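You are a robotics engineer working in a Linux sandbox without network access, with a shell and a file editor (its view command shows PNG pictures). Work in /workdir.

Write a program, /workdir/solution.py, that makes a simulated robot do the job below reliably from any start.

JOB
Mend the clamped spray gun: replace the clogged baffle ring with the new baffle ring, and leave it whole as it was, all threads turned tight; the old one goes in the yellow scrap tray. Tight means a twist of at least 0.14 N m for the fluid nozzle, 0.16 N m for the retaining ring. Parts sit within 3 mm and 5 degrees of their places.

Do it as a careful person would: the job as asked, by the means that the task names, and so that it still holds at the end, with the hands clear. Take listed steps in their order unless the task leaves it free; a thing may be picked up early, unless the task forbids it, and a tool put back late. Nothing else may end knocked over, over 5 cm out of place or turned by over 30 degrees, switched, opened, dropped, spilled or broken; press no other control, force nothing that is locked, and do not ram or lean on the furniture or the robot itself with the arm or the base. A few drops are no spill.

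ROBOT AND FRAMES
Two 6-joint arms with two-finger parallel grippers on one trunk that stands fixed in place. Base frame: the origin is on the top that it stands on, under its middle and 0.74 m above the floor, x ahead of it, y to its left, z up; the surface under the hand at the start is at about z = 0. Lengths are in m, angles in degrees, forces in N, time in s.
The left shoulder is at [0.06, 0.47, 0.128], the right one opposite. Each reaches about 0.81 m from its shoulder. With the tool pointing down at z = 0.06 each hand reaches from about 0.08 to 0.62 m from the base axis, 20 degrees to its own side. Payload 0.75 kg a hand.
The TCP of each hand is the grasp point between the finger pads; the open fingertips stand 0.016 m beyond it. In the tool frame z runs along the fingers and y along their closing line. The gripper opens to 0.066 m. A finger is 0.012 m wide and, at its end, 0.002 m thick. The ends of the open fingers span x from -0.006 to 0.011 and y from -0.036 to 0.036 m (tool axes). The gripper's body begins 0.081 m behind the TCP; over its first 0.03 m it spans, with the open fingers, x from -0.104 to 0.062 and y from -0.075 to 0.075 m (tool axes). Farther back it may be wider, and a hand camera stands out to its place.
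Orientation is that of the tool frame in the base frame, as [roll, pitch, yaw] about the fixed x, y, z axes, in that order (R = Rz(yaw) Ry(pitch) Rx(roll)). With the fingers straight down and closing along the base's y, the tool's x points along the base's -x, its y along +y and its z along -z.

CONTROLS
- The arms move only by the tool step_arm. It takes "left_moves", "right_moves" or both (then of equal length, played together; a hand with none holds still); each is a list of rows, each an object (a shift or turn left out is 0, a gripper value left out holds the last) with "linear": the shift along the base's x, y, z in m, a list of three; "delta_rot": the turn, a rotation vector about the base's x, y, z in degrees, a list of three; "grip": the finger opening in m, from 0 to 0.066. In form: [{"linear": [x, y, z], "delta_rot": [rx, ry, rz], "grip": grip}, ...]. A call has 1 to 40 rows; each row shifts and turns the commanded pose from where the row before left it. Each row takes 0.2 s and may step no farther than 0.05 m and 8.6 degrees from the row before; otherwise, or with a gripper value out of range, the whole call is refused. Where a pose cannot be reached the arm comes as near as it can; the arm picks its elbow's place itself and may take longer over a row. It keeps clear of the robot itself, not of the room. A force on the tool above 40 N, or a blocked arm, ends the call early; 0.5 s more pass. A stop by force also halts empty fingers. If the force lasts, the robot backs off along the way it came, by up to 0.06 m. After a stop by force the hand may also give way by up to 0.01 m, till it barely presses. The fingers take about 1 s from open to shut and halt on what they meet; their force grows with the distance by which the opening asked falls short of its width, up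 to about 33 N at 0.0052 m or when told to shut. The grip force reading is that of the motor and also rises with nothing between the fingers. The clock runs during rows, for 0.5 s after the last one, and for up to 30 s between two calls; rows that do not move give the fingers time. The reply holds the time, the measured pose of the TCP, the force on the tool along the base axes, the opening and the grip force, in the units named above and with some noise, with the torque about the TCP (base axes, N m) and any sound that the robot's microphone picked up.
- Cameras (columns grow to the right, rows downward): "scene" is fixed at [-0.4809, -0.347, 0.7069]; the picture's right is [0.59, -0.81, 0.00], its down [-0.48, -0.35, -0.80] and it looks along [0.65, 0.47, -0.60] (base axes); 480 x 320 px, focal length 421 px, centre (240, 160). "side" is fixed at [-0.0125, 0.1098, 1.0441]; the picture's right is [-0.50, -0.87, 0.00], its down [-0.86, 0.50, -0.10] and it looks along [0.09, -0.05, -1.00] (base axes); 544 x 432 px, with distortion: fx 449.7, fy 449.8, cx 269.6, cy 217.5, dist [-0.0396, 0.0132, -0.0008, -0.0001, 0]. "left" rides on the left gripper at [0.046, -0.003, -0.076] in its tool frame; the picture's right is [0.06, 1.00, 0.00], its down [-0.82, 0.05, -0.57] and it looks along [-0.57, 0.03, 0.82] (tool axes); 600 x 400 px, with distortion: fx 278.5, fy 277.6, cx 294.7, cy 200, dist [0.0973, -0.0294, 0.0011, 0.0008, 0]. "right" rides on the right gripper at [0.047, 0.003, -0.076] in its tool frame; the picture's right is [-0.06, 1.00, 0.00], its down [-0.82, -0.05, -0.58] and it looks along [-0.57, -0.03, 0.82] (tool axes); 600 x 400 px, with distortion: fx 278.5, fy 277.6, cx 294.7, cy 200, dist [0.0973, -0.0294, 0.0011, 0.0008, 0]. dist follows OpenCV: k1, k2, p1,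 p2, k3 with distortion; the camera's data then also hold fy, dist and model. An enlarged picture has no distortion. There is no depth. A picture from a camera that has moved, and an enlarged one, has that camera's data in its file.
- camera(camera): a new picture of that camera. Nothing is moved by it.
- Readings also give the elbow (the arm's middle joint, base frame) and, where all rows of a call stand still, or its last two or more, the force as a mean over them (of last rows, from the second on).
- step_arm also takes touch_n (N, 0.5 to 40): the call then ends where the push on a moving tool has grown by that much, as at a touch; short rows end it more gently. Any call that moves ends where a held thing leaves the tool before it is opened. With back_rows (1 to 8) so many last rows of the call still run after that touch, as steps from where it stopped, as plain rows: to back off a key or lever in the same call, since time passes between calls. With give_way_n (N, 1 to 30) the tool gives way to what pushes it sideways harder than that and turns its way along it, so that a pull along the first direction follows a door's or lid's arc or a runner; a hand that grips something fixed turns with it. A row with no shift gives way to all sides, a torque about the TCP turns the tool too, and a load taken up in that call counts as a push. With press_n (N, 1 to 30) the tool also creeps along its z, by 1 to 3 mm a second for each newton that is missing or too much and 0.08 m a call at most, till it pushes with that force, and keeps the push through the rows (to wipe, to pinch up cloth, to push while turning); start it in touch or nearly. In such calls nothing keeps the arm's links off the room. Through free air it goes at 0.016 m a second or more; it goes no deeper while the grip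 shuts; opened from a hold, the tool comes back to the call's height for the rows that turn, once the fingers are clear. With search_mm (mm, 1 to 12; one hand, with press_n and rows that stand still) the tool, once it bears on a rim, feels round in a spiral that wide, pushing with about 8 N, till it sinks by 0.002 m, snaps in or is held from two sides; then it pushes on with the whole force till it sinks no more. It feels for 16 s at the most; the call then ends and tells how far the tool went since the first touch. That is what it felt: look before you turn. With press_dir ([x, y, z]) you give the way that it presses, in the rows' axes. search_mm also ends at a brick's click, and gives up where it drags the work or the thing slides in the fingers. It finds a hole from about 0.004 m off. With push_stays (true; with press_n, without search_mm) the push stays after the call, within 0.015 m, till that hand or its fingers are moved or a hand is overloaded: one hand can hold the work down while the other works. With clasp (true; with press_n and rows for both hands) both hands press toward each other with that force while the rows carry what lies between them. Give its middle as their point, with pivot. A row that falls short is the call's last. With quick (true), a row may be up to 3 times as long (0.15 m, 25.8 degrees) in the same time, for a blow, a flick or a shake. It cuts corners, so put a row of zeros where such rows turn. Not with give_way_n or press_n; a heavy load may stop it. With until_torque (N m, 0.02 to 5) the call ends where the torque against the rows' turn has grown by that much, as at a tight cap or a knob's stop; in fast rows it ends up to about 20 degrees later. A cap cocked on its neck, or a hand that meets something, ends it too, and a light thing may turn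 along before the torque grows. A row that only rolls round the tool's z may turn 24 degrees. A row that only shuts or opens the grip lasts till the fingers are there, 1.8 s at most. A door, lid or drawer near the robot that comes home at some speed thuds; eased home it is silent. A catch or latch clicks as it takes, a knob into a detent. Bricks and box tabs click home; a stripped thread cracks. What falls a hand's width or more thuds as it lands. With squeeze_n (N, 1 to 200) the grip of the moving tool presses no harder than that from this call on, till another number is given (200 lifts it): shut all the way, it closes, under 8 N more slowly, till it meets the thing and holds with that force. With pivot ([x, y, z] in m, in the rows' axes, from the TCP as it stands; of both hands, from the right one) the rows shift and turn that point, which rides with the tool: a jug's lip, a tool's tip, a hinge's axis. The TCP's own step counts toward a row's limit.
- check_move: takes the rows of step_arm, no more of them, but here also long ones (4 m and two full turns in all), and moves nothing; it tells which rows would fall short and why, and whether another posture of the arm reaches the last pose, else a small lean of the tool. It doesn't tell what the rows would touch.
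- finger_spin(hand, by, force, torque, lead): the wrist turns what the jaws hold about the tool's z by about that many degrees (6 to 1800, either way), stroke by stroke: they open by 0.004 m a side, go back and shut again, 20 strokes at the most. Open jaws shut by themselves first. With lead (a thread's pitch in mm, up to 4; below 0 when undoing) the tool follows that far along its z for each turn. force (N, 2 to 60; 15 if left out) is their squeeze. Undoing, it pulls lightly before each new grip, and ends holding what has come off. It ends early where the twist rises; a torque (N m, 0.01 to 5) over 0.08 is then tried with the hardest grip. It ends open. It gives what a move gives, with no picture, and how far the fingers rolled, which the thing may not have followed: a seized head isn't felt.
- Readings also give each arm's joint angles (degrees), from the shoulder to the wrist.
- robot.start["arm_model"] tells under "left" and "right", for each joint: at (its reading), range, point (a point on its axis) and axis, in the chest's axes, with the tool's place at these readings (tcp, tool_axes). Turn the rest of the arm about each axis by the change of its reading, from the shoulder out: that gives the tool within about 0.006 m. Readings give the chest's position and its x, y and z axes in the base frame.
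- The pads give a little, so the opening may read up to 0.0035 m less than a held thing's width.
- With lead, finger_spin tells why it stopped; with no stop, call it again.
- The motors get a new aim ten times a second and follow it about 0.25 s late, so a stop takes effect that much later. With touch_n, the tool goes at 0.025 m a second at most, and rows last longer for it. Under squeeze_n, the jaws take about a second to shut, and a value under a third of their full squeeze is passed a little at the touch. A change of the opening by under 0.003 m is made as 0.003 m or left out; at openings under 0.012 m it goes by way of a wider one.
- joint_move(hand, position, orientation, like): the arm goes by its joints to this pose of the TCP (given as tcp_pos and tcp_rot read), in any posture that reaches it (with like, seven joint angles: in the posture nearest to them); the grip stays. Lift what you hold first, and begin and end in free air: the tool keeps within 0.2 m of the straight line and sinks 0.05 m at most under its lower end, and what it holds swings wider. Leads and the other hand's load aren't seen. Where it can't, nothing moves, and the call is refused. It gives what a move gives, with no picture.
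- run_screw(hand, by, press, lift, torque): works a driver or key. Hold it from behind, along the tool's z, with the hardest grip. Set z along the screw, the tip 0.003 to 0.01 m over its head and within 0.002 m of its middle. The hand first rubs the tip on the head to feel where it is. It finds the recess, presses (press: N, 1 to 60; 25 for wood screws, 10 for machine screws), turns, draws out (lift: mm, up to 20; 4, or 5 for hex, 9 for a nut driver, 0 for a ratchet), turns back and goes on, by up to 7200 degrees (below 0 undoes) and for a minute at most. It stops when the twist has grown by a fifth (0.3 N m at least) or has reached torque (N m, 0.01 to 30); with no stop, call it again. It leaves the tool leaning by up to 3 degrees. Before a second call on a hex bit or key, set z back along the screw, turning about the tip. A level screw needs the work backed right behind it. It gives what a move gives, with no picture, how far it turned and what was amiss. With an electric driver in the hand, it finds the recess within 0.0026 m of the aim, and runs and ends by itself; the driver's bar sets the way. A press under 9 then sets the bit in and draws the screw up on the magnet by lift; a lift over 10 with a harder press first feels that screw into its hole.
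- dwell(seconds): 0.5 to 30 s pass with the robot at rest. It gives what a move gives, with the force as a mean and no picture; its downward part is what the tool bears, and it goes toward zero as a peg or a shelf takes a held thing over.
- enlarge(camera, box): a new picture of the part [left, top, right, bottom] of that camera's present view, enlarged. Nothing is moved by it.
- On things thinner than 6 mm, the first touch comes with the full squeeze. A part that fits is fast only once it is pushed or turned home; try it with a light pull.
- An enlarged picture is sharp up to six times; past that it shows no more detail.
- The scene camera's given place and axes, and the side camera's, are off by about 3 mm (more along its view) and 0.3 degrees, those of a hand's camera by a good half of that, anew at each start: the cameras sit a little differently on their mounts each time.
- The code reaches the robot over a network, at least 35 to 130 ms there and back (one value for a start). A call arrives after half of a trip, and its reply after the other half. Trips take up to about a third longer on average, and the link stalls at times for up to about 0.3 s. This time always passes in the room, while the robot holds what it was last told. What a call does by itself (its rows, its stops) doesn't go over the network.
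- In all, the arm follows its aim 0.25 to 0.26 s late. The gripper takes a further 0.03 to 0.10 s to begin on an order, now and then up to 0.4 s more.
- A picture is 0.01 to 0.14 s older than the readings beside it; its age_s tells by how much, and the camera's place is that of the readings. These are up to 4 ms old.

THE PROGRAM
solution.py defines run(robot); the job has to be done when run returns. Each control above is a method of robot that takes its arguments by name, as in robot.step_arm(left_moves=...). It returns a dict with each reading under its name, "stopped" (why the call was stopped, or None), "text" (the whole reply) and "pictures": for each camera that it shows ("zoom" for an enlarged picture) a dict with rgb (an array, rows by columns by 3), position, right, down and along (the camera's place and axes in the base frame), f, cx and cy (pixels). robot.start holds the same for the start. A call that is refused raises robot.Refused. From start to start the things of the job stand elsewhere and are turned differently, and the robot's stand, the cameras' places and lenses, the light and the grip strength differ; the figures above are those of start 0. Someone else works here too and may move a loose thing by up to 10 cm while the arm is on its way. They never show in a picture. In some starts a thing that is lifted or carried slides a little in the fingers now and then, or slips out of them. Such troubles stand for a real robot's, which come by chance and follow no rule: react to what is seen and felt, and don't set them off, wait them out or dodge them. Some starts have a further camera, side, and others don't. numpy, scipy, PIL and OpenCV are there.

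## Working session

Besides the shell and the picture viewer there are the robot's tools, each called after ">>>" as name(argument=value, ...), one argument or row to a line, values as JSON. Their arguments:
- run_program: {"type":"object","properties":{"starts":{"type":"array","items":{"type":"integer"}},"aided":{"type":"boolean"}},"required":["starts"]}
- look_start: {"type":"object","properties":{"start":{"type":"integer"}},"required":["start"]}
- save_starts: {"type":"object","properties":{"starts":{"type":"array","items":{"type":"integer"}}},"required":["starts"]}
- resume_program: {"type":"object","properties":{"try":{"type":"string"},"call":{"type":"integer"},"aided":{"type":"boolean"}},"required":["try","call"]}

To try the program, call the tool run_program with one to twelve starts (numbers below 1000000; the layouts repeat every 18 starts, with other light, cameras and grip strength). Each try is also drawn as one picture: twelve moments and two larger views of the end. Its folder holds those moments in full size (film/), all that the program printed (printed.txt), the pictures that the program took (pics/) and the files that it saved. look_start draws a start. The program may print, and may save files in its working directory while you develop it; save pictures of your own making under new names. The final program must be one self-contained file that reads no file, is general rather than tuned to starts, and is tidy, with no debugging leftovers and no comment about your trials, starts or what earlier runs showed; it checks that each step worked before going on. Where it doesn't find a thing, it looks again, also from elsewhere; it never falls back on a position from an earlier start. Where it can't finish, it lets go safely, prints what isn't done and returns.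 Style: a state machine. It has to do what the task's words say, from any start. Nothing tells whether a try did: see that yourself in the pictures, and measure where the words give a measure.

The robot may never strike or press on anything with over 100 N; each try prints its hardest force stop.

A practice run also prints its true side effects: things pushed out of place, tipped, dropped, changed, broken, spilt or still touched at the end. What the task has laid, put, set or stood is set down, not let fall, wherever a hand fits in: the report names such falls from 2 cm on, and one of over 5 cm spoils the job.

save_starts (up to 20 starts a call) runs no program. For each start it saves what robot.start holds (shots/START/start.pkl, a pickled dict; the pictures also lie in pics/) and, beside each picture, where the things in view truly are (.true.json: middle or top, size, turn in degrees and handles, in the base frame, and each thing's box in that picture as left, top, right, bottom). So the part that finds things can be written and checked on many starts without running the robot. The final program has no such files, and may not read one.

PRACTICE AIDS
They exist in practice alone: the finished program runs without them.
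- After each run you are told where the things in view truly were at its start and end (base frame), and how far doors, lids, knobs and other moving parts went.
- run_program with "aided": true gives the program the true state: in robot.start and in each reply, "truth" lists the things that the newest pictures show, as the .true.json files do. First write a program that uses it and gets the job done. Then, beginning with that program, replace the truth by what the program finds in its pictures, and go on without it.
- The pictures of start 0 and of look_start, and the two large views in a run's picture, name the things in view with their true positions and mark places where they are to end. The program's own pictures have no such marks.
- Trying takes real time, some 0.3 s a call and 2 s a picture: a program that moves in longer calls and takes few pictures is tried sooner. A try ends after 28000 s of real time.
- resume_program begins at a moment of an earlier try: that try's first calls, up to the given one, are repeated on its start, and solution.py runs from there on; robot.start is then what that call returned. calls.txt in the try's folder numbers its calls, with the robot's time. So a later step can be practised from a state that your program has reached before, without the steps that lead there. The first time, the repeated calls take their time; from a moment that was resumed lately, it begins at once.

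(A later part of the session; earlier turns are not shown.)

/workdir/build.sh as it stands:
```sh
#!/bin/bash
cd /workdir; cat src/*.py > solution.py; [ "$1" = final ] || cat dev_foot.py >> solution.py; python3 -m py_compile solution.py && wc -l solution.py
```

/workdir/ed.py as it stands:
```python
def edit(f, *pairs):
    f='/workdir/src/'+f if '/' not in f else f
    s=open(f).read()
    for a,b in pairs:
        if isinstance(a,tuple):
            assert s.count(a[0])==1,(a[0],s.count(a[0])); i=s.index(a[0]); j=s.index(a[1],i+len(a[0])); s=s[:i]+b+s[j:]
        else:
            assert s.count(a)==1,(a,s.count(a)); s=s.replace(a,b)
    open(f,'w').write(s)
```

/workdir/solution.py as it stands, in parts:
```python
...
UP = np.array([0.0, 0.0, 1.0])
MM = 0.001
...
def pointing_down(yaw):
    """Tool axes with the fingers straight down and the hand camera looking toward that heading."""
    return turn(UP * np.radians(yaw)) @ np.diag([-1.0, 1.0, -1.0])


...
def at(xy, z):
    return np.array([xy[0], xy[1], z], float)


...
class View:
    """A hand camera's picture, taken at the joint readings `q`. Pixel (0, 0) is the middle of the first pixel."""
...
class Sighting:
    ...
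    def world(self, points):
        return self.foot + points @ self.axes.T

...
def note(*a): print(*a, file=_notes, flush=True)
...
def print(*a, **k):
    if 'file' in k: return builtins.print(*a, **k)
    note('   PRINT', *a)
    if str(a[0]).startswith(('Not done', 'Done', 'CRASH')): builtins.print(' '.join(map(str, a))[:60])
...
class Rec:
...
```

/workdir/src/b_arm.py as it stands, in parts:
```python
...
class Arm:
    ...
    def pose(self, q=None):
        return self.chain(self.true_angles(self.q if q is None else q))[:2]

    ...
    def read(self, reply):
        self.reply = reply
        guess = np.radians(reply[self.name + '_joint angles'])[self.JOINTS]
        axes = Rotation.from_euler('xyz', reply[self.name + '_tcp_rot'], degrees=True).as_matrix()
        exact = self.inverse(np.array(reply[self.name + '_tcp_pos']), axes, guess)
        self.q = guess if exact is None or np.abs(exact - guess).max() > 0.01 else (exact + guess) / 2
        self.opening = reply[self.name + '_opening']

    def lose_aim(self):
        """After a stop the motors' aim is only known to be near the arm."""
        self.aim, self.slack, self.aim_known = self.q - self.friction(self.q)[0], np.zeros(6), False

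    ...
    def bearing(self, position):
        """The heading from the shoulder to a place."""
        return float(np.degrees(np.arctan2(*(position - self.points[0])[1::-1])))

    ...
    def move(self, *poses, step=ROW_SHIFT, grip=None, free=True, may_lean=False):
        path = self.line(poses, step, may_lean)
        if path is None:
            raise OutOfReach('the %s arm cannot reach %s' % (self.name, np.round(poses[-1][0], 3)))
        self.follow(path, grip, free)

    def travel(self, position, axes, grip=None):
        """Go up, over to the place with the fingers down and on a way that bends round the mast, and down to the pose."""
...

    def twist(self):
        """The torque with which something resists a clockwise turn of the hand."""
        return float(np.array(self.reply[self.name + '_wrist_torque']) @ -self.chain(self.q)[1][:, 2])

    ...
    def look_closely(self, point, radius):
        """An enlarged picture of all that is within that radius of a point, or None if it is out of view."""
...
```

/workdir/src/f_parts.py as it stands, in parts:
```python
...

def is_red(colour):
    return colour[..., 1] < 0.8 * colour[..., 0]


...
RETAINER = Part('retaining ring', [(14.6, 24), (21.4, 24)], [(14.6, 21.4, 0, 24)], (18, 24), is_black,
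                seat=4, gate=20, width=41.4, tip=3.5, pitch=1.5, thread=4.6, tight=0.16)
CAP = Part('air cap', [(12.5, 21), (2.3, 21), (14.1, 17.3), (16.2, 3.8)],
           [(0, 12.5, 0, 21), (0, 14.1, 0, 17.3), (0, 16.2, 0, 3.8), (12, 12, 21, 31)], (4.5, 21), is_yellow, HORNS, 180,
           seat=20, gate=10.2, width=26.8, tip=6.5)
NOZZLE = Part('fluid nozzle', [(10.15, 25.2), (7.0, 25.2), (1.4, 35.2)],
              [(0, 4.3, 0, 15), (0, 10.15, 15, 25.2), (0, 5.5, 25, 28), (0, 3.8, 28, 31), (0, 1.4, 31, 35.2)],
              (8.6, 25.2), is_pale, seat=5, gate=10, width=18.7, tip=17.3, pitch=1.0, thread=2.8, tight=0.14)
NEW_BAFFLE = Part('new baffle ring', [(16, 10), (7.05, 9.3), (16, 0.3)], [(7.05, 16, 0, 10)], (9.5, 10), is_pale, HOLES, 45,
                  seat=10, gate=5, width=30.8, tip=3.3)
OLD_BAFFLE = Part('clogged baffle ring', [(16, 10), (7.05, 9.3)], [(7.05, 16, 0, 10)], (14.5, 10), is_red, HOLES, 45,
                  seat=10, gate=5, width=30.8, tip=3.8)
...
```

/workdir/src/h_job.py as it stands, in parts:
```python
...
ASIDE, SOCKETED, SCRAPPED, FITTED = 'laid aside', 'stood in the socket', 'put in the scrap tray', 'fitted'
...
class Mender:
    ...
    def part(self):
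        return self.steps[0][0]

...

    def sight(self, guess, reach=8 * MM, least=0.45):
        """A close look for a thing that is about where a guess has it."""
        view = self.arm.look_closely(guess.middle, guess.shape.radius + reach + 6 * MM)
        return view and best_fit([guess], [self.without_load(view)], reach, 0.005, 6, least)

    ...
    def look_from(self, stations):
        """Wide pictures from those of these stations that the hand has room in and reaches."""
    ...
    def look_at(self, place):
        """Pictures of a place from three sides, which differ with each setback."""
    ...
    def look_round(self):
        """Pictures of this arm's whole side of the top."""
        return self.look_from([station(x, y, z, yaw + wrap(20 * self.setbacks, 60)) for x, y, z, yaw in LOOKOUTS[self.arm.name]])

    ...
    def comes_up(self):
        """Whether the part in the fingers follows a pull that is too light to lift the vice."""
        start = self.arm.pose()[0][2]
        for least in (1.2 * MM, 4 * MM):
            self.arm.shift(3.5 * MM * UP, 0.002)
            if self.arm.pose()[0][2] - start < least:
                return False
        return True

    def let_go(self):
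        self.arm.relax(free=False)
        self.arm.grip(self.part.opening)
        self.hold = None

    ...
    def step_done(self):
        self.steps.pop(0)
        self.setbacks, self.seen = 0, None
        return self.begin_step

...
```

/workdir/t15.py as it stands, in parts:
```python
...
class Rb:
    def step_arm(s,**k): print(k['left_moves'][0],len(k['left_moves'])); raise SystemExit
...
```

```bash
cd /workdir && python3 - <<'E'
from ed import edit
edit('f_parts.py',
('''def is_red(''','''def is_brass(colour):
    return (colour[..., 1] > 0.72 * colour[..., 0]) & (colour[..., 2] < 0.8 * colour[..., 1])


def is_red('''),
('(4.5, 21), is_yellow','(4.5, 21), is_brass'))
edit('h_job.py',
('reach=8 * MM, least=0.45','reach=8 * MM, least=0.38'),
(('        start = self.arm.pose()[0][2]\n','    def let_go'),'''        position, axes = self.arm.pose()
        for height in np.array([3, 5, 7.5, 10]) * MM:
            self.arm.move((position + height * UP, axes), step=0.002, free=False)
            rise = self.arm.pose()[0][2] - position[2]
            if rise > 4 * MM or (self.arm.push()[2] < -10 and rise < 1.5 * MM):
                break
        return rise > 4 * MM

'''))
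edit('b_arm.py',('''    def twist(self):''','''    def push(self):
        """The force on the tool."""
        return np.array(self.reply[self.name + '_contact_force'])

    def twist(self):'''))
E
cat > dev_drop.py <<'E'

# ======== drop experiment
def pack(v, pic): return dict(pic={k: x for k, x in pic.items() if k != 'rgb'}, rgb=cv2.imencode('.jpg', v.rgb, [1, 95])[1], q=v.q)
_vi = View.__init__
def _vinit(self, picture, arm, q): _vi(self, picture, arm, q); self.pic = picture
View.__init__ = _vinit
class Dropper(Mender):
    def carry(self):
        rng = np.random.default_rng(int(self.robot.last['time_s'] * 100)); a = self.arm
        t = rng.uniform(0.15, 0.9); p = at(self.bench.nose * (1 - t) + t * self.bench.board.world(at((-40, 30), 0) * MM), 0.22); p[1] = min(p[1], 0.23)
        a.travel(p - [0, 0.02, 0], pointing_down(a.bearing(p)))
        self.robot.step_arm(left_moves=[{'linear': [0, 0.004, 0], 'grip': self.part.opening}] + [{'linear': [0, 0.02, 0]}, {'linear': [0, 0.01, 0]}])
        a.read(self.robot.dwell(seconds=2)); a.lose_aim(); self.hold = None
        self.dropped.append((self.part.name, p)); return self.step_done()
    def finish(self):
        a = self.left; out = dict(start=self.robot.start, errors=a.errors, top=a.top_colour, fingers=a.fingers, bench={k: v for k, v in vars(self.bench).items() if k not in ('places', 'board')}, board=(self.bench.board.foot, self.bench.board.axes), parts=[])
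        self.bench.places = {}
        out['round'] = [pack(v, v.pic) for v in self.look_round()]
        off = self.bench.nose - [*self.robot.truth['clamped spray gun']['centre'][:2], 0] - [0, 0.03, 0]; off[2] = 0; out['off'] = off
        for name, p in self.dropped:
            t = self.robot.truth.get(name); d = dict(name=name, p=p, views=[pack(v, v.pic) for v in self.look_at(p)], close=[])
            t = d['truth'] = self.robot.truth.get(name); note('DROP', name, p * 1000, t)
            c = np.array(t['centre']) + off
            if c[2] > -0.02:
                for roll in (-60, 60):
                    if self.look_from([(at(c, 0.12 if np.hypot(*(c - self.bench.nose)[:2]) > 0.06 else 0.2), pointing_down(a.bearing(c) + roll))]):
                        v = a.look_closely(c, 0.04)
                        if v: d['close'].append(pack(v, v.pic))
                d['truth'] = self.robot.truth.get(name)
            out['parts'].append(d)
        pickle.dump(out, open('drop.pkl', 'wb')); print('Done.')
def run(robot):
    m = Dropper(Rec(robot)); m.dropped = []; m.steps = [(RETAINER, ASIDE), (CAP, ASIDE), (NOZZLE, SOCKETED), (OLD_BAFFLE, ASIDE), (NEW_BAFFLE, FITTED)]
    try: m.run()
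    except Exception: note(traceback.format_exc()); print('CRASH')
    finally: note('END', m.robot.last['time_s'], m.robot.n)
E
./build.sh; cat dev_drop.py >> solution.py
```

```text
1660 solution.py
```

>>> run_program(
  starts=[24,20,37,39,43,45,46,49],
  aided=true,
)

```text
start 24: the program ran to its end; ended at 457 s after 277 calls; force stops 0; side effects: gn worn was dropped, not set down; picture: runs/023_start24/film.png
truly, at the start (base frame, m): new baffle ring middle [0.066, 0.175, 0.017], turned -82.0 degrees; air cap middle [0.179, 0.04, 0.155], turned -90.0 degrees; retaining ring middle [0.179, 0.04, 0.136], turned -90.0 degrees; scrap top [0.144, -0.185, 0.004], turned -85.0 degrees; spray gun leaflet middle [0.365, 0.009, 0.133], turned -89.0 degrees; clamped spray gun middle [0.179, 0.01, 0.068], turned -90.0 degrees; gun parts board middle [0.096, 0.266, 0.014], turned -63.0 degrees; lacquer bottle middle [0.179, -0.71, 0.02], turned -180.0 degrees
truly, at the end (base frame, m): new baffle ring middle [-0.005, 0.094, 0.012], turned -158.0 degrees; air cap middle [0.072, 0.037, 0.014], turned -155.0 degrees; fluid nozzle middle [0.206, 0.143, 0.013], turned 112.0 degrees; retaining ring middle [0.135, 0.138, 0.012], turned -73.0 degrees; clogged baffle ring middle [-0.024, 0.081, 0.005], turned -102.0 degrees; scrap top [0.144, -0.185, 0.004], turned -85.0 degrees; clamped spray gun middle [0.179, 0.01, 0.068], turned -90.0 degrees; spray gun leaflet middle [0.365, 0.009, 0.133], turned -89.0 degrees; gun parts board middle [0.096, 0.266, 0.014], turned -63.0 degrees; yellow scrap tray middle [0.144, -0.185, 0.015], turned -85.0 degrees
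Done.

start 20: the program ran to its end; ended at 481 s after 278 calls; force stops 0; side effects: gn new on the floor; gn worn was dropped, not set down; picture: runs/023_start20/film.png
truly, at the start (base frame, m): new baffle ring middle [0.108, 0.241, 0.017], turned -143.0 degrees; air cap middle [0.179, 0.04, 0.155], turned -90.0 degrees; retaining ring middle [0.179, 0.04, 0.136], turned -90.0 degrees; scrap top [0.107, -0.217, 0.004], turned -61.0 degrees; spray gun leaflet middle [0.36, 0.091, 0.133], turned -91.0 degrees; clamped spray gun middle [0.179, 0.01, 0.068], turned -90.0 degrees; gun parts board middle [0.142, 0.274, 0.014], turned -87.0 degrees; yellow scrap tray middle [0.107, -0.217, 0.015], turned -61.0 degrees
truly, at the end (base frame, m): new baffle ring middle [-0.403, 0.565, -0.735], turned -124.0 degrees; air cap middle [0.247, 0.122, 0.016], turned -73.0 degrees; fluid nozzle middle [0.224, 0.128, 0.01], turned 177.0 degrees; retaining ring middle [0.12, 0.188, 0.021], turned -71.0 degrees; clogged baffle ring middle [0.146, 0.174, 0.016], turned 49.0 degrees; scrap top [0.107, -0.217, 0.004], turned -61.0 degrees; clamped spray gun middle [0.179, 0.01, 0.068], turned -90.0 degrees; spray gun leaflet middle [0.36, 0.09, 0.133], turned -91.0 degrees; gun parts board middle [0.142, 0.274, 0.014], turned -87.0 degrees; yellow scrap tray middle [0.107, -0.217, 0.015], turned -61.0 degrees
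Done.

start 37: the program ran to its end; ended at 464 s after 279 calls; force stops 0; side effects: gn worn was dropped, not set down; picture: runs/023_start37/film.png
truly, at the start (base frame, m): new baffle ring middle [0.067, 0.294, 0.017], turned -15.0 degrees; air cap middle [0.129, 0.04, 0.155], turned -90.0 degrees; retaining ring middle [0.129, 0.04, 0.136], turned -90.0 degrees; scrap top [0.093, -0.238, 0.004], turned -96.0 degrees; spray gun leaflet middle [0.345, 0.099, 0.133], turned -88.0 degrees; clamped spray gun middle [0.129, 0.01, 0.068], turned -90.0 degrees; gun parts board middle [0.013, 0.269, 0.014], turned -96.0 degrees; yellow scrap tray middle [0.093, -0.238, 0.015], turned -96.0 degrees
truly, at the end (base frame, m): new baffle ring middle [0.057, 0.132, 0.036], turned 91.0 degrees; air cap middle [0.087, 0.159, 0.014], turned -23.0 degrees; fluid nozzle middle [0.103, 0.07, 0.024], turned -128.0 degrees; retaining ring middle [0.062, 0.127, 0.019], turned -60.0 degrees; clogged baffle ring middle [0.03, 0.212, 0.017], turned -120.0 degrees; scrap top [0.093, -0.238, 0.004], turned -96.0 degrees; clamped spray gun middle [0.129, 0.01, 0.068], turned -90.0 degrees; gun parts board middle [0.013, 0.269, 0.014], turned -96.0 degrees; spray gun leaflet middle [0.345, 0.099, 0.133], turned -88.0 degrees; yellow scrap tray middle [0.093, -0.238, 0.015], turned -96.0 degrees
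Done.

start 39: the program ran to its end; ended at 470 s after 286 calls; force stops 0; side effects: gn worn was dropped, not set down; picture: runs/023_start39/film.png
truly, at the start (base frame, m): new baffle ring middle [0.15, 0.189, 0.017], turned 150.0 degrees; air cap middle [0.129, 0.04, 0.155], turned -90.0 degrees; retaining ring middle [0.129, 0.04, 0.136], turned -90.0 degrees; scrap top [0.158, -0.226, 0.004], turned -82.0 degrees; spray gun leaflet middle [0.333, 0.081, 0.133], turned -94.0 degrees; clamped spray gun middle [0.129, 0.01, 0.068], turned -90.0 degrees; yellow scrap tray middle [0.158, -0.226, 0.015], turned -82.0 degrees; gun parts board middle [0.083, 0.248, 0.014], turned -76.0 degrees
truly, at the end (base frame, m): new baffle ring middle [0.092, 0.147, 0.028], turned -107.0 degrees; air cap middle [0.011, 0.14, 0.014], turned 83.0 degrees; fluid nozzle middle [0.084, 0.218, 0.025], turned 136.0 degrees; retaining ring middle [0.113, 0.131, 0.019], turned -67.0 degrees; clogged baffle ring middle [0.09, 0.16, 0.011], turned -124.0 degrees; scrap top [0.158, -0.226, 0.004], turned -82.0 degrees; gun parts board middle [0.083, 0.248, 0.014], turned -76.0 degrees; clamped spray gun middle [0.129, 0.01, 0.068], turned -90.0 degrees; spray gun leaflet middle [0.333, 0.081, 0.133], turned -94.0 degrees; yellow scrap tray middle [0.158, -0.226, 0.015], turned -82.0 degrees
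Done.

start 43: the program ran to its end; ended at 448 s after 270 calls; force stops 0; side effects: gn worn was dropped, not set down; picture: runs/023_start43/film.png
truly, at the start (base frame, m): new baffle ring middle [0.065, 0.324, 0.017], turned 67.0 degrees; air cap middle [0.179, 0.04, 0.155], turned -90.0 degrees; retaining ring middle [0.179, 0.04, 0.136], turned -90.0 degrees; scrap top [0.115, -0.244, 0.004], turned -75.0 degrees; spray gun leaflet middle [0.364, -0.014, 0.133], turned -87.0 degrees; gun parts board middle [0.102, 0.257, 0.014], turned -92.0 degrees; clamped spray gun middle [0.179, 0.01, 0.068], turned -90.0 degrees; lacquer bottle middle [0.179, -0.71, 0.02], turned -180.0 degrees; yellow scrap tray middle [0.115, -0.244, 0.015], turned -75.0 degrees; red touch-up bottle middle [0.079, -0.7, 0.02], turned -180.0 degrees
truly, at the end (base frame, m): new baffle ring middle [0.143, 0.068, 0.019], turned -37.0 degrees; air cap middle [0.24, 0.174, 0.014], turned -38.0 degrees; fluid nozzle middle [0.122, 0.183, 0.03], turned -58.0 degrees; retaining ring middle [0.121, 0.149, 0.012], turned -60.0 degrees; clogged baffle ring middle [0.033, 0.09, 0.005], turned -56.0 degrees; scrap top [0.115, -0.244, 0.004], turned -75.0 degrees; clamped spray gun middle [0.179, 0.01, 0.068], turned -90.0 degrees; spray gun leaflet middle [0.364, -0.014, 0.133], turned -87.0 degrees; gun parts board middle [0.102, 0.257, 0.014], turned -92.0 degrees; yellow scrap tray middle [0.115, -0.244, 0.015], turned -75.0 degrees
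Done.

start 45: the program ran to its end; ended at 508 s after 312 calls; force stops 0; side effects: gn worn was dropped, not set down; picture: runs/023_start45/film.png
truly, at the start (base frame, m): new baffle ring middle [0.054, 0.267, 0.017], turned 144.0 degrees; air cap middle [0.129, -0.01, 0.155], turned -90.0 degrees; retaining ring middle [0.129, -0.01, 0.136], turned -90.0 degrees; scrap top [0.018, -0.258, 0.004], turned -122.0 degrees; spray gun leaflet middle [0.334, -0.066, 0.133], turned -88.0 degrees; clamped spray gun middle [0.129, -0.04, 0.068], turned -90.0 degrees; gun parts board middle [0.126, 0.241, 0.014], turned -88.0 degrees; yellow scrap tray middle [0.018, -0.258, 0.015], turned -122.0 degrees
truly, at the end (base frame, m): 
Done.

start 46: the program ran to its end; ended at 248 s after 155 calls; force stops 0; side effects: none; picture: runs/023_start46/film.png
truly, at the start (base frame, m): new baffle ring middle [0.159, 0.204, 0.017], turned -52.0 degrees; air cap middle [0.179, 0.04, 0.155], turned -90.0 degrees; retaining ring middle [0.179, 0.04, 0.136], turned -90.0 degrees; scrap top [0.074, -0.217, 0.004], turned -71.0 degrees; spray gun leaflet middle [0.401, 0.049, 0.133], turned -87.0 degrees; clamped spray gun middle [0.179, 0.01, 0.068], turned -90.0 degrees; gun parts board middle [0.167, 0.253, 0.014], turned -89.0 degrees; yellow scrap tray middle [0.074, -0.217, 0.015], turned -71.0 degrees
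truly, at the end (base frame, m): new baffle ring middle [0.159, 0.204, 0.017], turned -52.0 degrees; air cap middle [0.179, 0.04, 0.156], turned -95.0 degrees; retaining ring middle [0.181, 0.058, 0.155], turned -66.0 degrees; clogged baffle ring middle [0.179, 0.04, 0.135], turned -90.0 degrees; scrap top [0.074, -0.217, 0.004], turned -71.0 degrees; gun parts board middle [0.167, 0.253, 0.014], turned -89.0 degrees; spray gun leaflet middle [0.401, 0.049, 0.133], turned -87.0 degrees; clamped spray gun middle [0.179, 0.01, 0.068], turned -90.0 degrees; yellow scrap tray middle [0.074, -0.217, 0.015], turned -71.0 degrees
Not done: air cap not laid aside; fluid nozzle not stood in

start 49: the program ran to its end; ended at 468 s after 296 calls; force stops 0; side effects: gn worn was dropped, not set down; picture: runs/023_start49/film.png
truly, at the start (base frame, m): new baffle ring middle [0.017, 0.227, 0.014], turned -109.0 degrees; air cap middle [0.129, 0.04, 0.155], turned -90.0 degrees; retaining ring middle [0.129, 0.04, 0.136], turned -90.0 degrees; scrap top [0.03, -0.196, 0.004], turned -110.0 degrees; spray gun leaflet middle [0.346, 0.035, 0.133], turned -94.0 degrees; gun parts board middle [0.107, 0.211, 0.014], turned -96.0 degrees; clamped spray gun middle [0.129, 0.01, 0.068], turned -90.0 degrees
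truly, at the end (base frame, m): new baffle ring middle [0.116, 0.171, 0.017], turned -164.0 degrees; air cap middle [0.108, 0.079, 0.028], turned 71.0 degrees; fluid nozzle middle [0.244, 0.125, 0.01], turned -170.0 degrees; retaining ring middle [0.121, 0.129, 0.023], turned 63.0 degrees; scrap top [0.03, -0.196, 0.004], turned -110.0 degrees; gun parts board middle [0.107, 0.211, 0.014], turned -96.0 degrees; clamped spray gun middle [0.129, 0.01, 0.068], turned -90.0 degrees; spray gun leaflet middle [0.346, 0.035, 0.133], turned -94.0 degrees; yellow scrap tray middle [0.03, -0.196, 0.015], turned -110.0 degrees
Done.
```

```bash
cd /workdir; ls; wc -l src/*.py; cat build.sh; ls runs | tail -30
```

```text
__pycache__
an1.py
ba.py
build.sh
cache
cache_old
chk1.py
dev.py
dev_drop.py
dev_foot.py
dev_survey.py
devkit.py
ed.py
fit1.py
geo.py
kp.py
montage.py
nn.sh
pics
plot.py
prof.py
runs
shots
sm.py
solution.py
src
start0
state16.pkl
surv.py
t1.py
t10.py
t11.py
t12.py
t13.py
t14.py
t15.py
t16.py
t17.py
t18.py
t19.py
t2.py
t20.py
t21.py
t22.py
t23.py
t3.py
t4.py
t5.py
t6.py
t7.py
t8.py
t9.py
topd.py
view
xp.py
   78 src/a_head.py
  309 src/b_arm.py
   84 src/c_view.py
  179 src/d_calib.py
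  208 src/e_fit.py
   72 src/f_parts.py
  180 src/g_bench.py
  483 src/h_job.py
 1593 total
#!/bin/bash
cd /workdir; cat src/*.py > solution.py; [ "$1" = final ] || cat dev_foot.py >> solution.py; python3 -m py_compile solution.py && wc -l solution.py
019_start1
019_start11
019_start3
020_start0
020_start11
020_start12
020_start14
020_start3
020_start7
021_start14
022_start14
022_start18
022_start20
022_start22
022_start23
022_start24
022_start26
022_start27
022_start28
022_start31
022_start33
022_start34
023_start20
023_start24
023_start37
023_start39
023_start43
023_start45
023_start46
023_start49
```

```bash
cd /workdir; cat src/a_head.py src/b_arm.py
```

```text
"""Mend the clamped spray gun: change its baffle ring and put the nose together again."""
import cv2
import numpy as np
import scipy.sparse as sparse
from scipy.spatial.transform import Rotation

UP = np.array([0.0, 0.0, 1.0])
MM = 0.001
FINGERTIP = 0.016       # how far the fingers' ends stand beyond the TCP


class Trouble(Exception):
    """The job cannot go on."""


class Setback(Exception):
    """A step did not work, but may after a fresh look."""


class OutOfReach(Setback):
    """An arm cannot make a move, and has not begun it."""


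# ---------------------------------------------------------------- geometry

def turn(vector):
    return Rotation.from_rotvec(vector).as_matrix()


def turn_of(matrix):
    return Rotation.from_matrix(matrix).as_rotvec()


def unit(v):
    return v / np.linalg.norm(v, axis=-1, keepdims=True)


def nearest_rotation(matrix):
    u, _, v = np.linalg.svd(matrix)
    return u @ v


def cross_matrix(v):
    return np.cross(np.eye(3), v[..., None, :])


def wrap(angle, period=360.0):
    return (angle + period / 2) % period - period / 2


def heading(degrees):
    return np.array([np.cos(np.radians(degrees)), np.sin(np.radians(degrees)), 0.0])


def angle_between(a, b):
    return float(np.degrees(np.arctan2(np.linalg.norm(np.cross(a, b)), np.dot(a, b))))


def swing(a, b):
    """The shortest rotation that takes direction a to direction b."""
    axis = np.cross(a, b)
    size = np.linalg.norm(axis)
    return np.eye(3) if size < 1e-9 else turn(axis / size * np.radians(angle_between(a, b)))


def pointing_down(yaw):
    """Tool axes with the fingers straight down and the hand camera looking toward that heading."""
    return turn(UP * np.radians(yaw)) @ np.diag([-1.0, 1.0, -1.0])


def yaw_of(axes):
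    """The heading of the hand camera once the tool is set upright."""
    across = swing(axes[:, 2], -UP) @ axes[:, 1]
    return float(np.degrees(np.arctan2(-across[0], across[1])))


def at(xy, z):
    return np.array([xy[0], xy[1], z], float)


# ---------------------------------------------------------------- the arms

class Arm:
    """One arm: its kinematics, what calibration adds to them, and motion that allows for joint friction.

    `q` are the joint readings, `pose()` is where the tool truly is and `aim` is what the motors were
    last told. `slack` tells where each aim lies within the band in which friction holds its joint still.
    """

    JOINTS = [0, 1, 3, 4, 5, 6]
    ROW_SHIFT, ROW_TURN = 0.03, 7.0
    CRUISE = 0.22           # the height of the TCP from place to place
    ELBOW_ROOM = 0.03       # how far an elbow may stand out sideways beyond its shoulder

    def __init__(self, robot, name):
        self.robot, self.name = robot, name
        model = robot.start['arm_model'][name]
        chest = np.array(robot.start['chest position'])
        self.q_home = np.radians(model['at'])[self.JOINTS]
        self.limits = np.radians(model['range'])[self.JOINTS]
        self.points = np.array(model['point'])[self.JOINTS] + chest
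        self.axes = unit(np.array(model['axis'])[self.JOINTS])
        self.home = np.array(model['tcp']) + chest, nearest_rotation(np.array(model['tool_axes']).T)
        picture = self.lens = robot.start['pictures'][name]
        self.mount = (self.home[1].T @ (picture['position'] - self.home[0]), self.home[1].T @ camera_axes(picture))
        self.errors = np.zeros(14)      # joint offsets, camera shift and turn, sag of shoulder and elbow
        self.bias = np.zeros(6)
        self.top_colour, self.fingers = np.ones(3), None
        self.q = self.q_home.copy()
        self.read(robot.start)
        self.lose_aim()

    # -- kinematics

    def chain(self, q):
        """Tool position and axes, and each joint's point and axis, at these angles."""
        rot, shift, points, axes = np.eye(3), np.zeros(3), [], []
        for point, axis, joint in zip(self.points, self.axes, turn(self.axes * (q - self.q_home)[:, None])):
            points.append(rot @ point + shift)
            axes.append(rot @ axis)
            shift = shift + rot @ (point - joint @ point)
            rot = rot @ joint
        return rot @ self.home[0] + shift, rot @ self.home[1], np.array(points), np.array(axes)

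    def inverse(self, position, axes, q):
        q = q.copy()
        for _ in range(40):
            p, r, points, joint_axes = self.chain(q)
            miss = np.r_[position - p, turn_of(axes @ r.T)]
            if np.abs(miss).max() < 1e-6:
                return q
            jac = np.vstack([np.cross(joint_axes, p - points).T, joint_axes.T])
            step = np.linalg.solve(jac.T @ jac + 1e-7 * np.eye(6), jac.T @ miss)
            q += step * min(1.0, 0.4 / np.abs(step).max())
        return None

    def load(self, q):
        """Rough gravity torques on the shoulder and the elbow."""
        p, r, points, axes = self.chain(q)
        masses = np.array([1.0, 0.3, 0.8, 0.4, 0.8])
        places = np.array([(points[1] + points[2]) / 2, points[2], points[3], points[4], p - 0.12 * r[:, 2]])
        return np.array([-9.81 * masses[k:] @ np.cross(places[k:] - points[j], UP) @ axes[j] for j, k in ((1, 0), (2, 2))])

    def true_angles(self, q):
        return q + self.errors[:6] + np.r_[0, self.errors[12:] * self.load(q), 0, 0, 0]

    def pose(self, q=None):
        return self.chain(self.true_angles(self.q if q is None else q))[:2]

    def camera_pose(self, q):
        p, r = self.pose(q)
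        return p + r @ (self.mount[0] + self.errors[6:9]), r @ turn(self.errors[9:12]) @ self.mount[1]

    def angles_for(self, position, axes, near):
        """The readings at which the tool truly has this pose, or None where it is out of reach."""
        true = self.inverse(position, axes, self.true_angles(near))
        if true is None:
            return None
        q = true - (self.true_angles(true) - true)
        margin = np.radians([3, 3, 3, 3, 1.5, 3])
        return q if np.all((q > self.limits[:, 0] + margin) & (q < self.limits[:, 1] - margin)) else None

    def rough_angles(self, position, axes):
        """Angles from which to seek those of a pose in which the fingers point more or less downward."""
        ahead = self.bearing(position)
        return self.q_home + np.radians([wrap(ahead - self.bearing(self.home[0])), 0, 0, 0, 0, 0]) * np.sign(self.axes[0, 2]) + np.radians(
            [0, 0, 0, 0, 0, self.roll_of(position, axes) - self.roll_of(*self.home)]) * np.sign(self.axes[5, 2])

    def friction(self, q):
        """How far each joint hangs beyond its aim, and half the width of the band in which it sticks."""
        shoulder, elbow = self.load(q)
        return (np.radians([0, 0.14 * shoulder, 0.06 * elbow, 0, 0, 0]) + self.bias,
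                np.radians([0.12, 0.5 + 0.05 * abs(shoulder), 0.5, 0.15, 0.3, 0.15]))

    # -- talking to the robot

    def read(self, reply):
        self.reply = reply
        guess = np.radians(reply[self.name + '_joint angles'])[self.JOINTS]
        axes = Rotation.from_euler('xyz', reply[self.name + '_tcp_rot'], degrees=True).as_matrix()
        exact = self.inverse(np.array(reply[self.name + '_tcp_pos']), axes, guess)
        self.q = guess if exact is None or np.abs(exact - guess).max() > 0.01 else (exact + guess) / 2
        self.opening = reply[self.name + '_opening']

    def lose_aim(self):
        """After a stop the motors' aim is only known to be near the arm."""
        self.aim, self.slack, self.aim_known = self.q - self.friction(self.q)[0], np.zeros(6), False

    def fix_aim(self):
        """In free air: give the motors an aim that is known exactly."""
        if not self.aim_known:
            p, r = self.chain(self.aim)[:2]
            self.read(self.robot.joint_move(hand=self.name, position=p.tolist(), like=self.reply[self.name + '_joint angles'],
                                            orientation=Rotation.from_matrix(r).as_euler('xyz', degrees=True).tolist()))
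            self.aim_known = not self.reply['stopped']
            self.track(True)

    def track(self, free):
        hang, band = self.friction(self.q)
        lead = self.aim + hang - self.q
        self.slack = np.clip(lead, -1.4 * band, 1.4 * band)
        if free:
            self.bias = np.clip(self.bias - (lead - self.slack), -0.02, 0.02)

    def send(self, aims, grip=None, free=True, row_turn=8.0):
        """Take the motors' aim through these joint angles. `free`: nothing touches the hand."""
        before, (p0, r0), rows = self.aim, self.chain(self.aim)[:2], []
        for aim in aims:
            p, r = self.chain(aim)[:2]
            angle = max(np.linalg.norm(turn_of(r @ r0.T)), abs(aim[5] - before[5]))
            count = 1 + int(max(np.linalg.norm(p - p0) / 0.045, np.degrees(angle) / row_turn))
            for q in np.linspace(before, aim, count + 1)[1:]:
                p, r = self.chain(q)[:2]
                rows.append({'linear': (p - p0).tolist(), 'delta_rot': np.degrees(turn_of(r @ r0.T)).tolist()})
                p0, r0 = p, r
            before = aim
        if grip is not None:
            rows[0]['grip'] = float(grip)
        for first in range(0, len(rows), 40):
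            self.step(rows[first:first + 40])
        self.aim = np.array(aims[-1])
        self.track(free)

    def step(self, rows):
        self.read(self.robot.step_arm(**{self.name + '_moves': rows}))
        if self.reply['stopped']:
            self.lose_aim()
            raise Setback('the %s arm was stopped: %s' % (self.name, self.reply['stopped']))

    # -- motion

    def bearing(self, position):
        """The heading from the shoulder to a place."""
        return float(np.degrees(np.arctan2(*(position - self.points[0])[1::-1])))

    def roll_of(self, position, axes):
        """How far the last joint is from the middle of its range in a pose."""
        return wrap(yaw_of(axes) - self.bearing(position))

    def elbow_out(self, q):
        """How far the elbow stands out sideways beyond the room that it is given."""
        shoulder = self.points[0, 1]
        return np.sign(shoulder) * (self.chain(q)[2][2, 1] - shoulder) - self.ELBOW_ROOM

    def leaning(self, position, axes, near):
        """Angles for this pose, with the hand leaning as little as the elbow's room and the wrist's range allow."""
        hinge, best = unit(np.cross(UP, position - self.points[0])), None
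        for degrees in np.r_[np.arange(0, 40, 1.5), np.arange(-2, -20, -2)]:
            q = self.angles_for(position, turn(hinge * np.radians(degrees)) @ axes, near)
            if q is not None and (best is None or self.elbow_out(q) < self.elbow_out(best)):
                best = q
            if best is not None and self.elbow_out(best) <= 0:
                break
        return best

    def line(self, poses, step, may_lean):
        """Joint angles along straight lines through these true poses, or None if one is out of reach."""
        (p0, r0), q, path = self.pose(), self.q, []
        for p1, r1 in poses:
            spin = self.roll_of(p1, r1) - self.roll_of(p0, r0) + wrap(self.bearing(p1) - self.bearing(p0))
            lean = turn_of(r1 @ (turn(UP * np.radians(spin)) @ r0).T)
            count = np.ceil(max(np.linalg.norm(p1 - p0) / step, 1,
                                np.hypot(spin, np.degrees(np.linalg.norm(lean))) / self.ROW_TURN))
            for t in np.arange(1, count + 1) / count:
                axes = turn(t * lean) @ turn(UP * np.radians(t * spin)) @ r0
                q = (self.leaning if may_lean else self.angles_for)(p0 + t * (p1 - p0), axes, q)
                if q is None:
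                    return None
                path.append(q)
            p0, r0 = p1, r1
        return path

    def follow(self, path, grip=None, free=True):
        """Lead each joint along the path by its friction, so that the tool itself keeps to the path."""
        aims, before, slack = [], self.q, self.slack
        for q in path:
            hang, band = self.friction(q)
            slack = np.clip(slack + 6 * (q - before), -band, band)
            if not aims:
                aims.append(before - self.friction(before)[0] + slack)
            aims.append(q - hang + slack)
            before = q
        self.send(aims, grip, free)

    def move(self, *poses, step=ROW_SHIFT, grip=None, free=True, may_lean=False):
        path = self.line(poses, step, may_lean)
        if path is None:
            raise OutOfReach('the %s arm cannot reach %s' % (self.name, np.round(poses[-1][0], 3)))
        self.follow(path, grip, free)

    def travel(self, position, axes, grip=None):
        """Go up, over to the place with the fingers down and on a way that bends round the mast, and down to the pose."""
        self.fix_aim()
        p, r = self.pose()
        start, end = at(p, max(p[2], self.CRUISE)), at(position, max(position[2], self.CRUISE))
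        radius = max((np.hypot(*p[:2]) + np.hypot(*position[:2])) / 2, 0.17)
        bend = at(unit(unit(p[:2]) + unit(position[:2])) * radius, (start[2] + end[2]) / 2)
        half_way = pointing_down(self.bearing(bend) + (self.roll_of(p, r) + self.roll_of(position, axes)) / 2)
        poses = [(start, pointing_down(yaw_of(r))), (bend, half_way), (end, pointing_down(yaw_of(axes))), (position, axes)]
        self.move(*(poses if np.linalg.norm(end - start) > 0.08 else poses[:1] + poses[2:]), grip=grip, may_lean=True)

    def shift(self, by, step, free=False, may_lean=False):
        position, axes = self.pose()
        self.move((position + by, axes), step=step, free=free, may_lean=may_lean)

    def miss(self, position, axes):
        p, r = self.pose()
        return position - p, np.degrees(turn_of(axes @ r.T))

    def settle(self, position, axes, across=0.5 * MM, along=1.0 * MM, degrees=0.7, tries=14):
        """Nudge the joints till the tool is that near to the pose. The allowance widens with each nudge."""
        for attempt in range(tries + 1):
            shift, twist = self.miss(position, axes)
            depth = shift @ axes[:, 2]
            excess = max(np.linalg.norm(shift - depth * axes[:, 2]) / across, abs(depth) / along,
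                         np.linalg.norm(twist) / degrees)
            if excess < 1 + max(0, attempt - 5) / 8 or attempt == tries:
                return excess < 2.5
            p, r, points, joint_axes = self.chain(self.true_angles(self.q))
            weights = np.r_[[1 / across] * 2, 1 / along, [1 / np.radians(degrees)] * 3]
            jac = np.vstack([r.T @ np.cross(joint_axes, p - points).T, joint_axes.T]) * weights[:, None]
            wanted = np.r_[r.T @ shift, np.radians(twist)] * weights
            step = self.fewest_joints(jac, wanted)
            hang, band = self.friction(self.q + step)
            aim = self.q + step - hang + np.where(step == 0, 0.5 * self.slack, np.sign(step) * band)
            aim += np.where(step * self.slack > 0, np.sign(step) * np.maximum(np.abs(self.slack) - band, 0), 0)
            count = int(np.abs(aim - self.aim).max() / np.radians(1.0)) + 1
            self.send(np.linspace(self.aim, aim, count + 1)[1:])

    @staticmethod
    def fewest_joints(jac, wanted):
        """A correction that leaves alone the joints it can do without, since a joint that slips, jumps."""
        used = list(range(6))
        while len(used) > 1:
            trials = [[j for j in used if j != out] for out in used]
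            rests = [np.linalg.norm(wanted - jac[:, t] @ np.linalg.lstsq(jac[:, t], wanted, rcond=None)[0]) for t in trials]
            if min(rests) > 0.55:
                break
            used = trials[int(np.argmin(rests))]
        step = np.zeros(6)
        step[used] = np.linalg.lstsq(jac[:, used], wanted, rcond=None)[0]
        return step

    def relax(self, free=True):
        """Set the aim so that no joint pulls either way."""
        self.send([self.q - self.friction(self.q)[0]], free=free)

    def grip(self, opening):
        self.step([{'grip': float(opening)}])
        self.track(False)

    def roll(self, degrees, row_turn=20.0):
        """Turn the last joint alone, counter-clockwise as seen from above."""
        change = np.eye(6)[5] * np.radians(degrees) * np.sign(self.chain(self.q)[3][5] @ UP)
        self.send([self.aim + change], free=False, row_turn=row_turn + 0.1)

    def push(self):
        """The force on the tool."""
        return np.array(self.reply[self.name + '_contact_force'])

    def twist(self):
        """The torque with which something resists a clockwise turn of the hand."""
        return float(np.array(self.reply[self.name + '_wrist_torque']) @ -self.chain(self.q)[1][:, 2])

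    # -- the hand camera

    def look(self, box=None):
        """A picture from the hand camera, or an enlarged part of it, placed where the camera truly is."""
        if box is None:
            picture = self.robot.camera(camera=self.name)['pictures'][self.name]
        else:
            picture = self.robot.enlarge(camera=self.name, box=box)['pictures']['zoom']
        axes = camera_axes(picture) @ self.mount[1].T
        q = self.inverse(picture['position'] - axes @ self.mount[0], axes, self.q)
        view = View(picture, self, self.q if q is None else q)
        if box is None and self.fingers is not None:
            view.hidden = self.fingers
        return view

    def look_closely(self, point, radius):
        """An enlarged picture of all that is within that radius of a point, or None if it is out of view."""
        view = View(self.lens, self, self.q)
        middle = view.pixels(point)
        half = np.array([1.5, 1.0]) * radius * view.focal[0] / np.linalg.norm(point - view.position)
        if not view.inside(middle, 10):
            return None
        return self.look([int(v) for v in (*np.maximum(middle - half, 0), *np.minimum(middle + half, view.size))])
```

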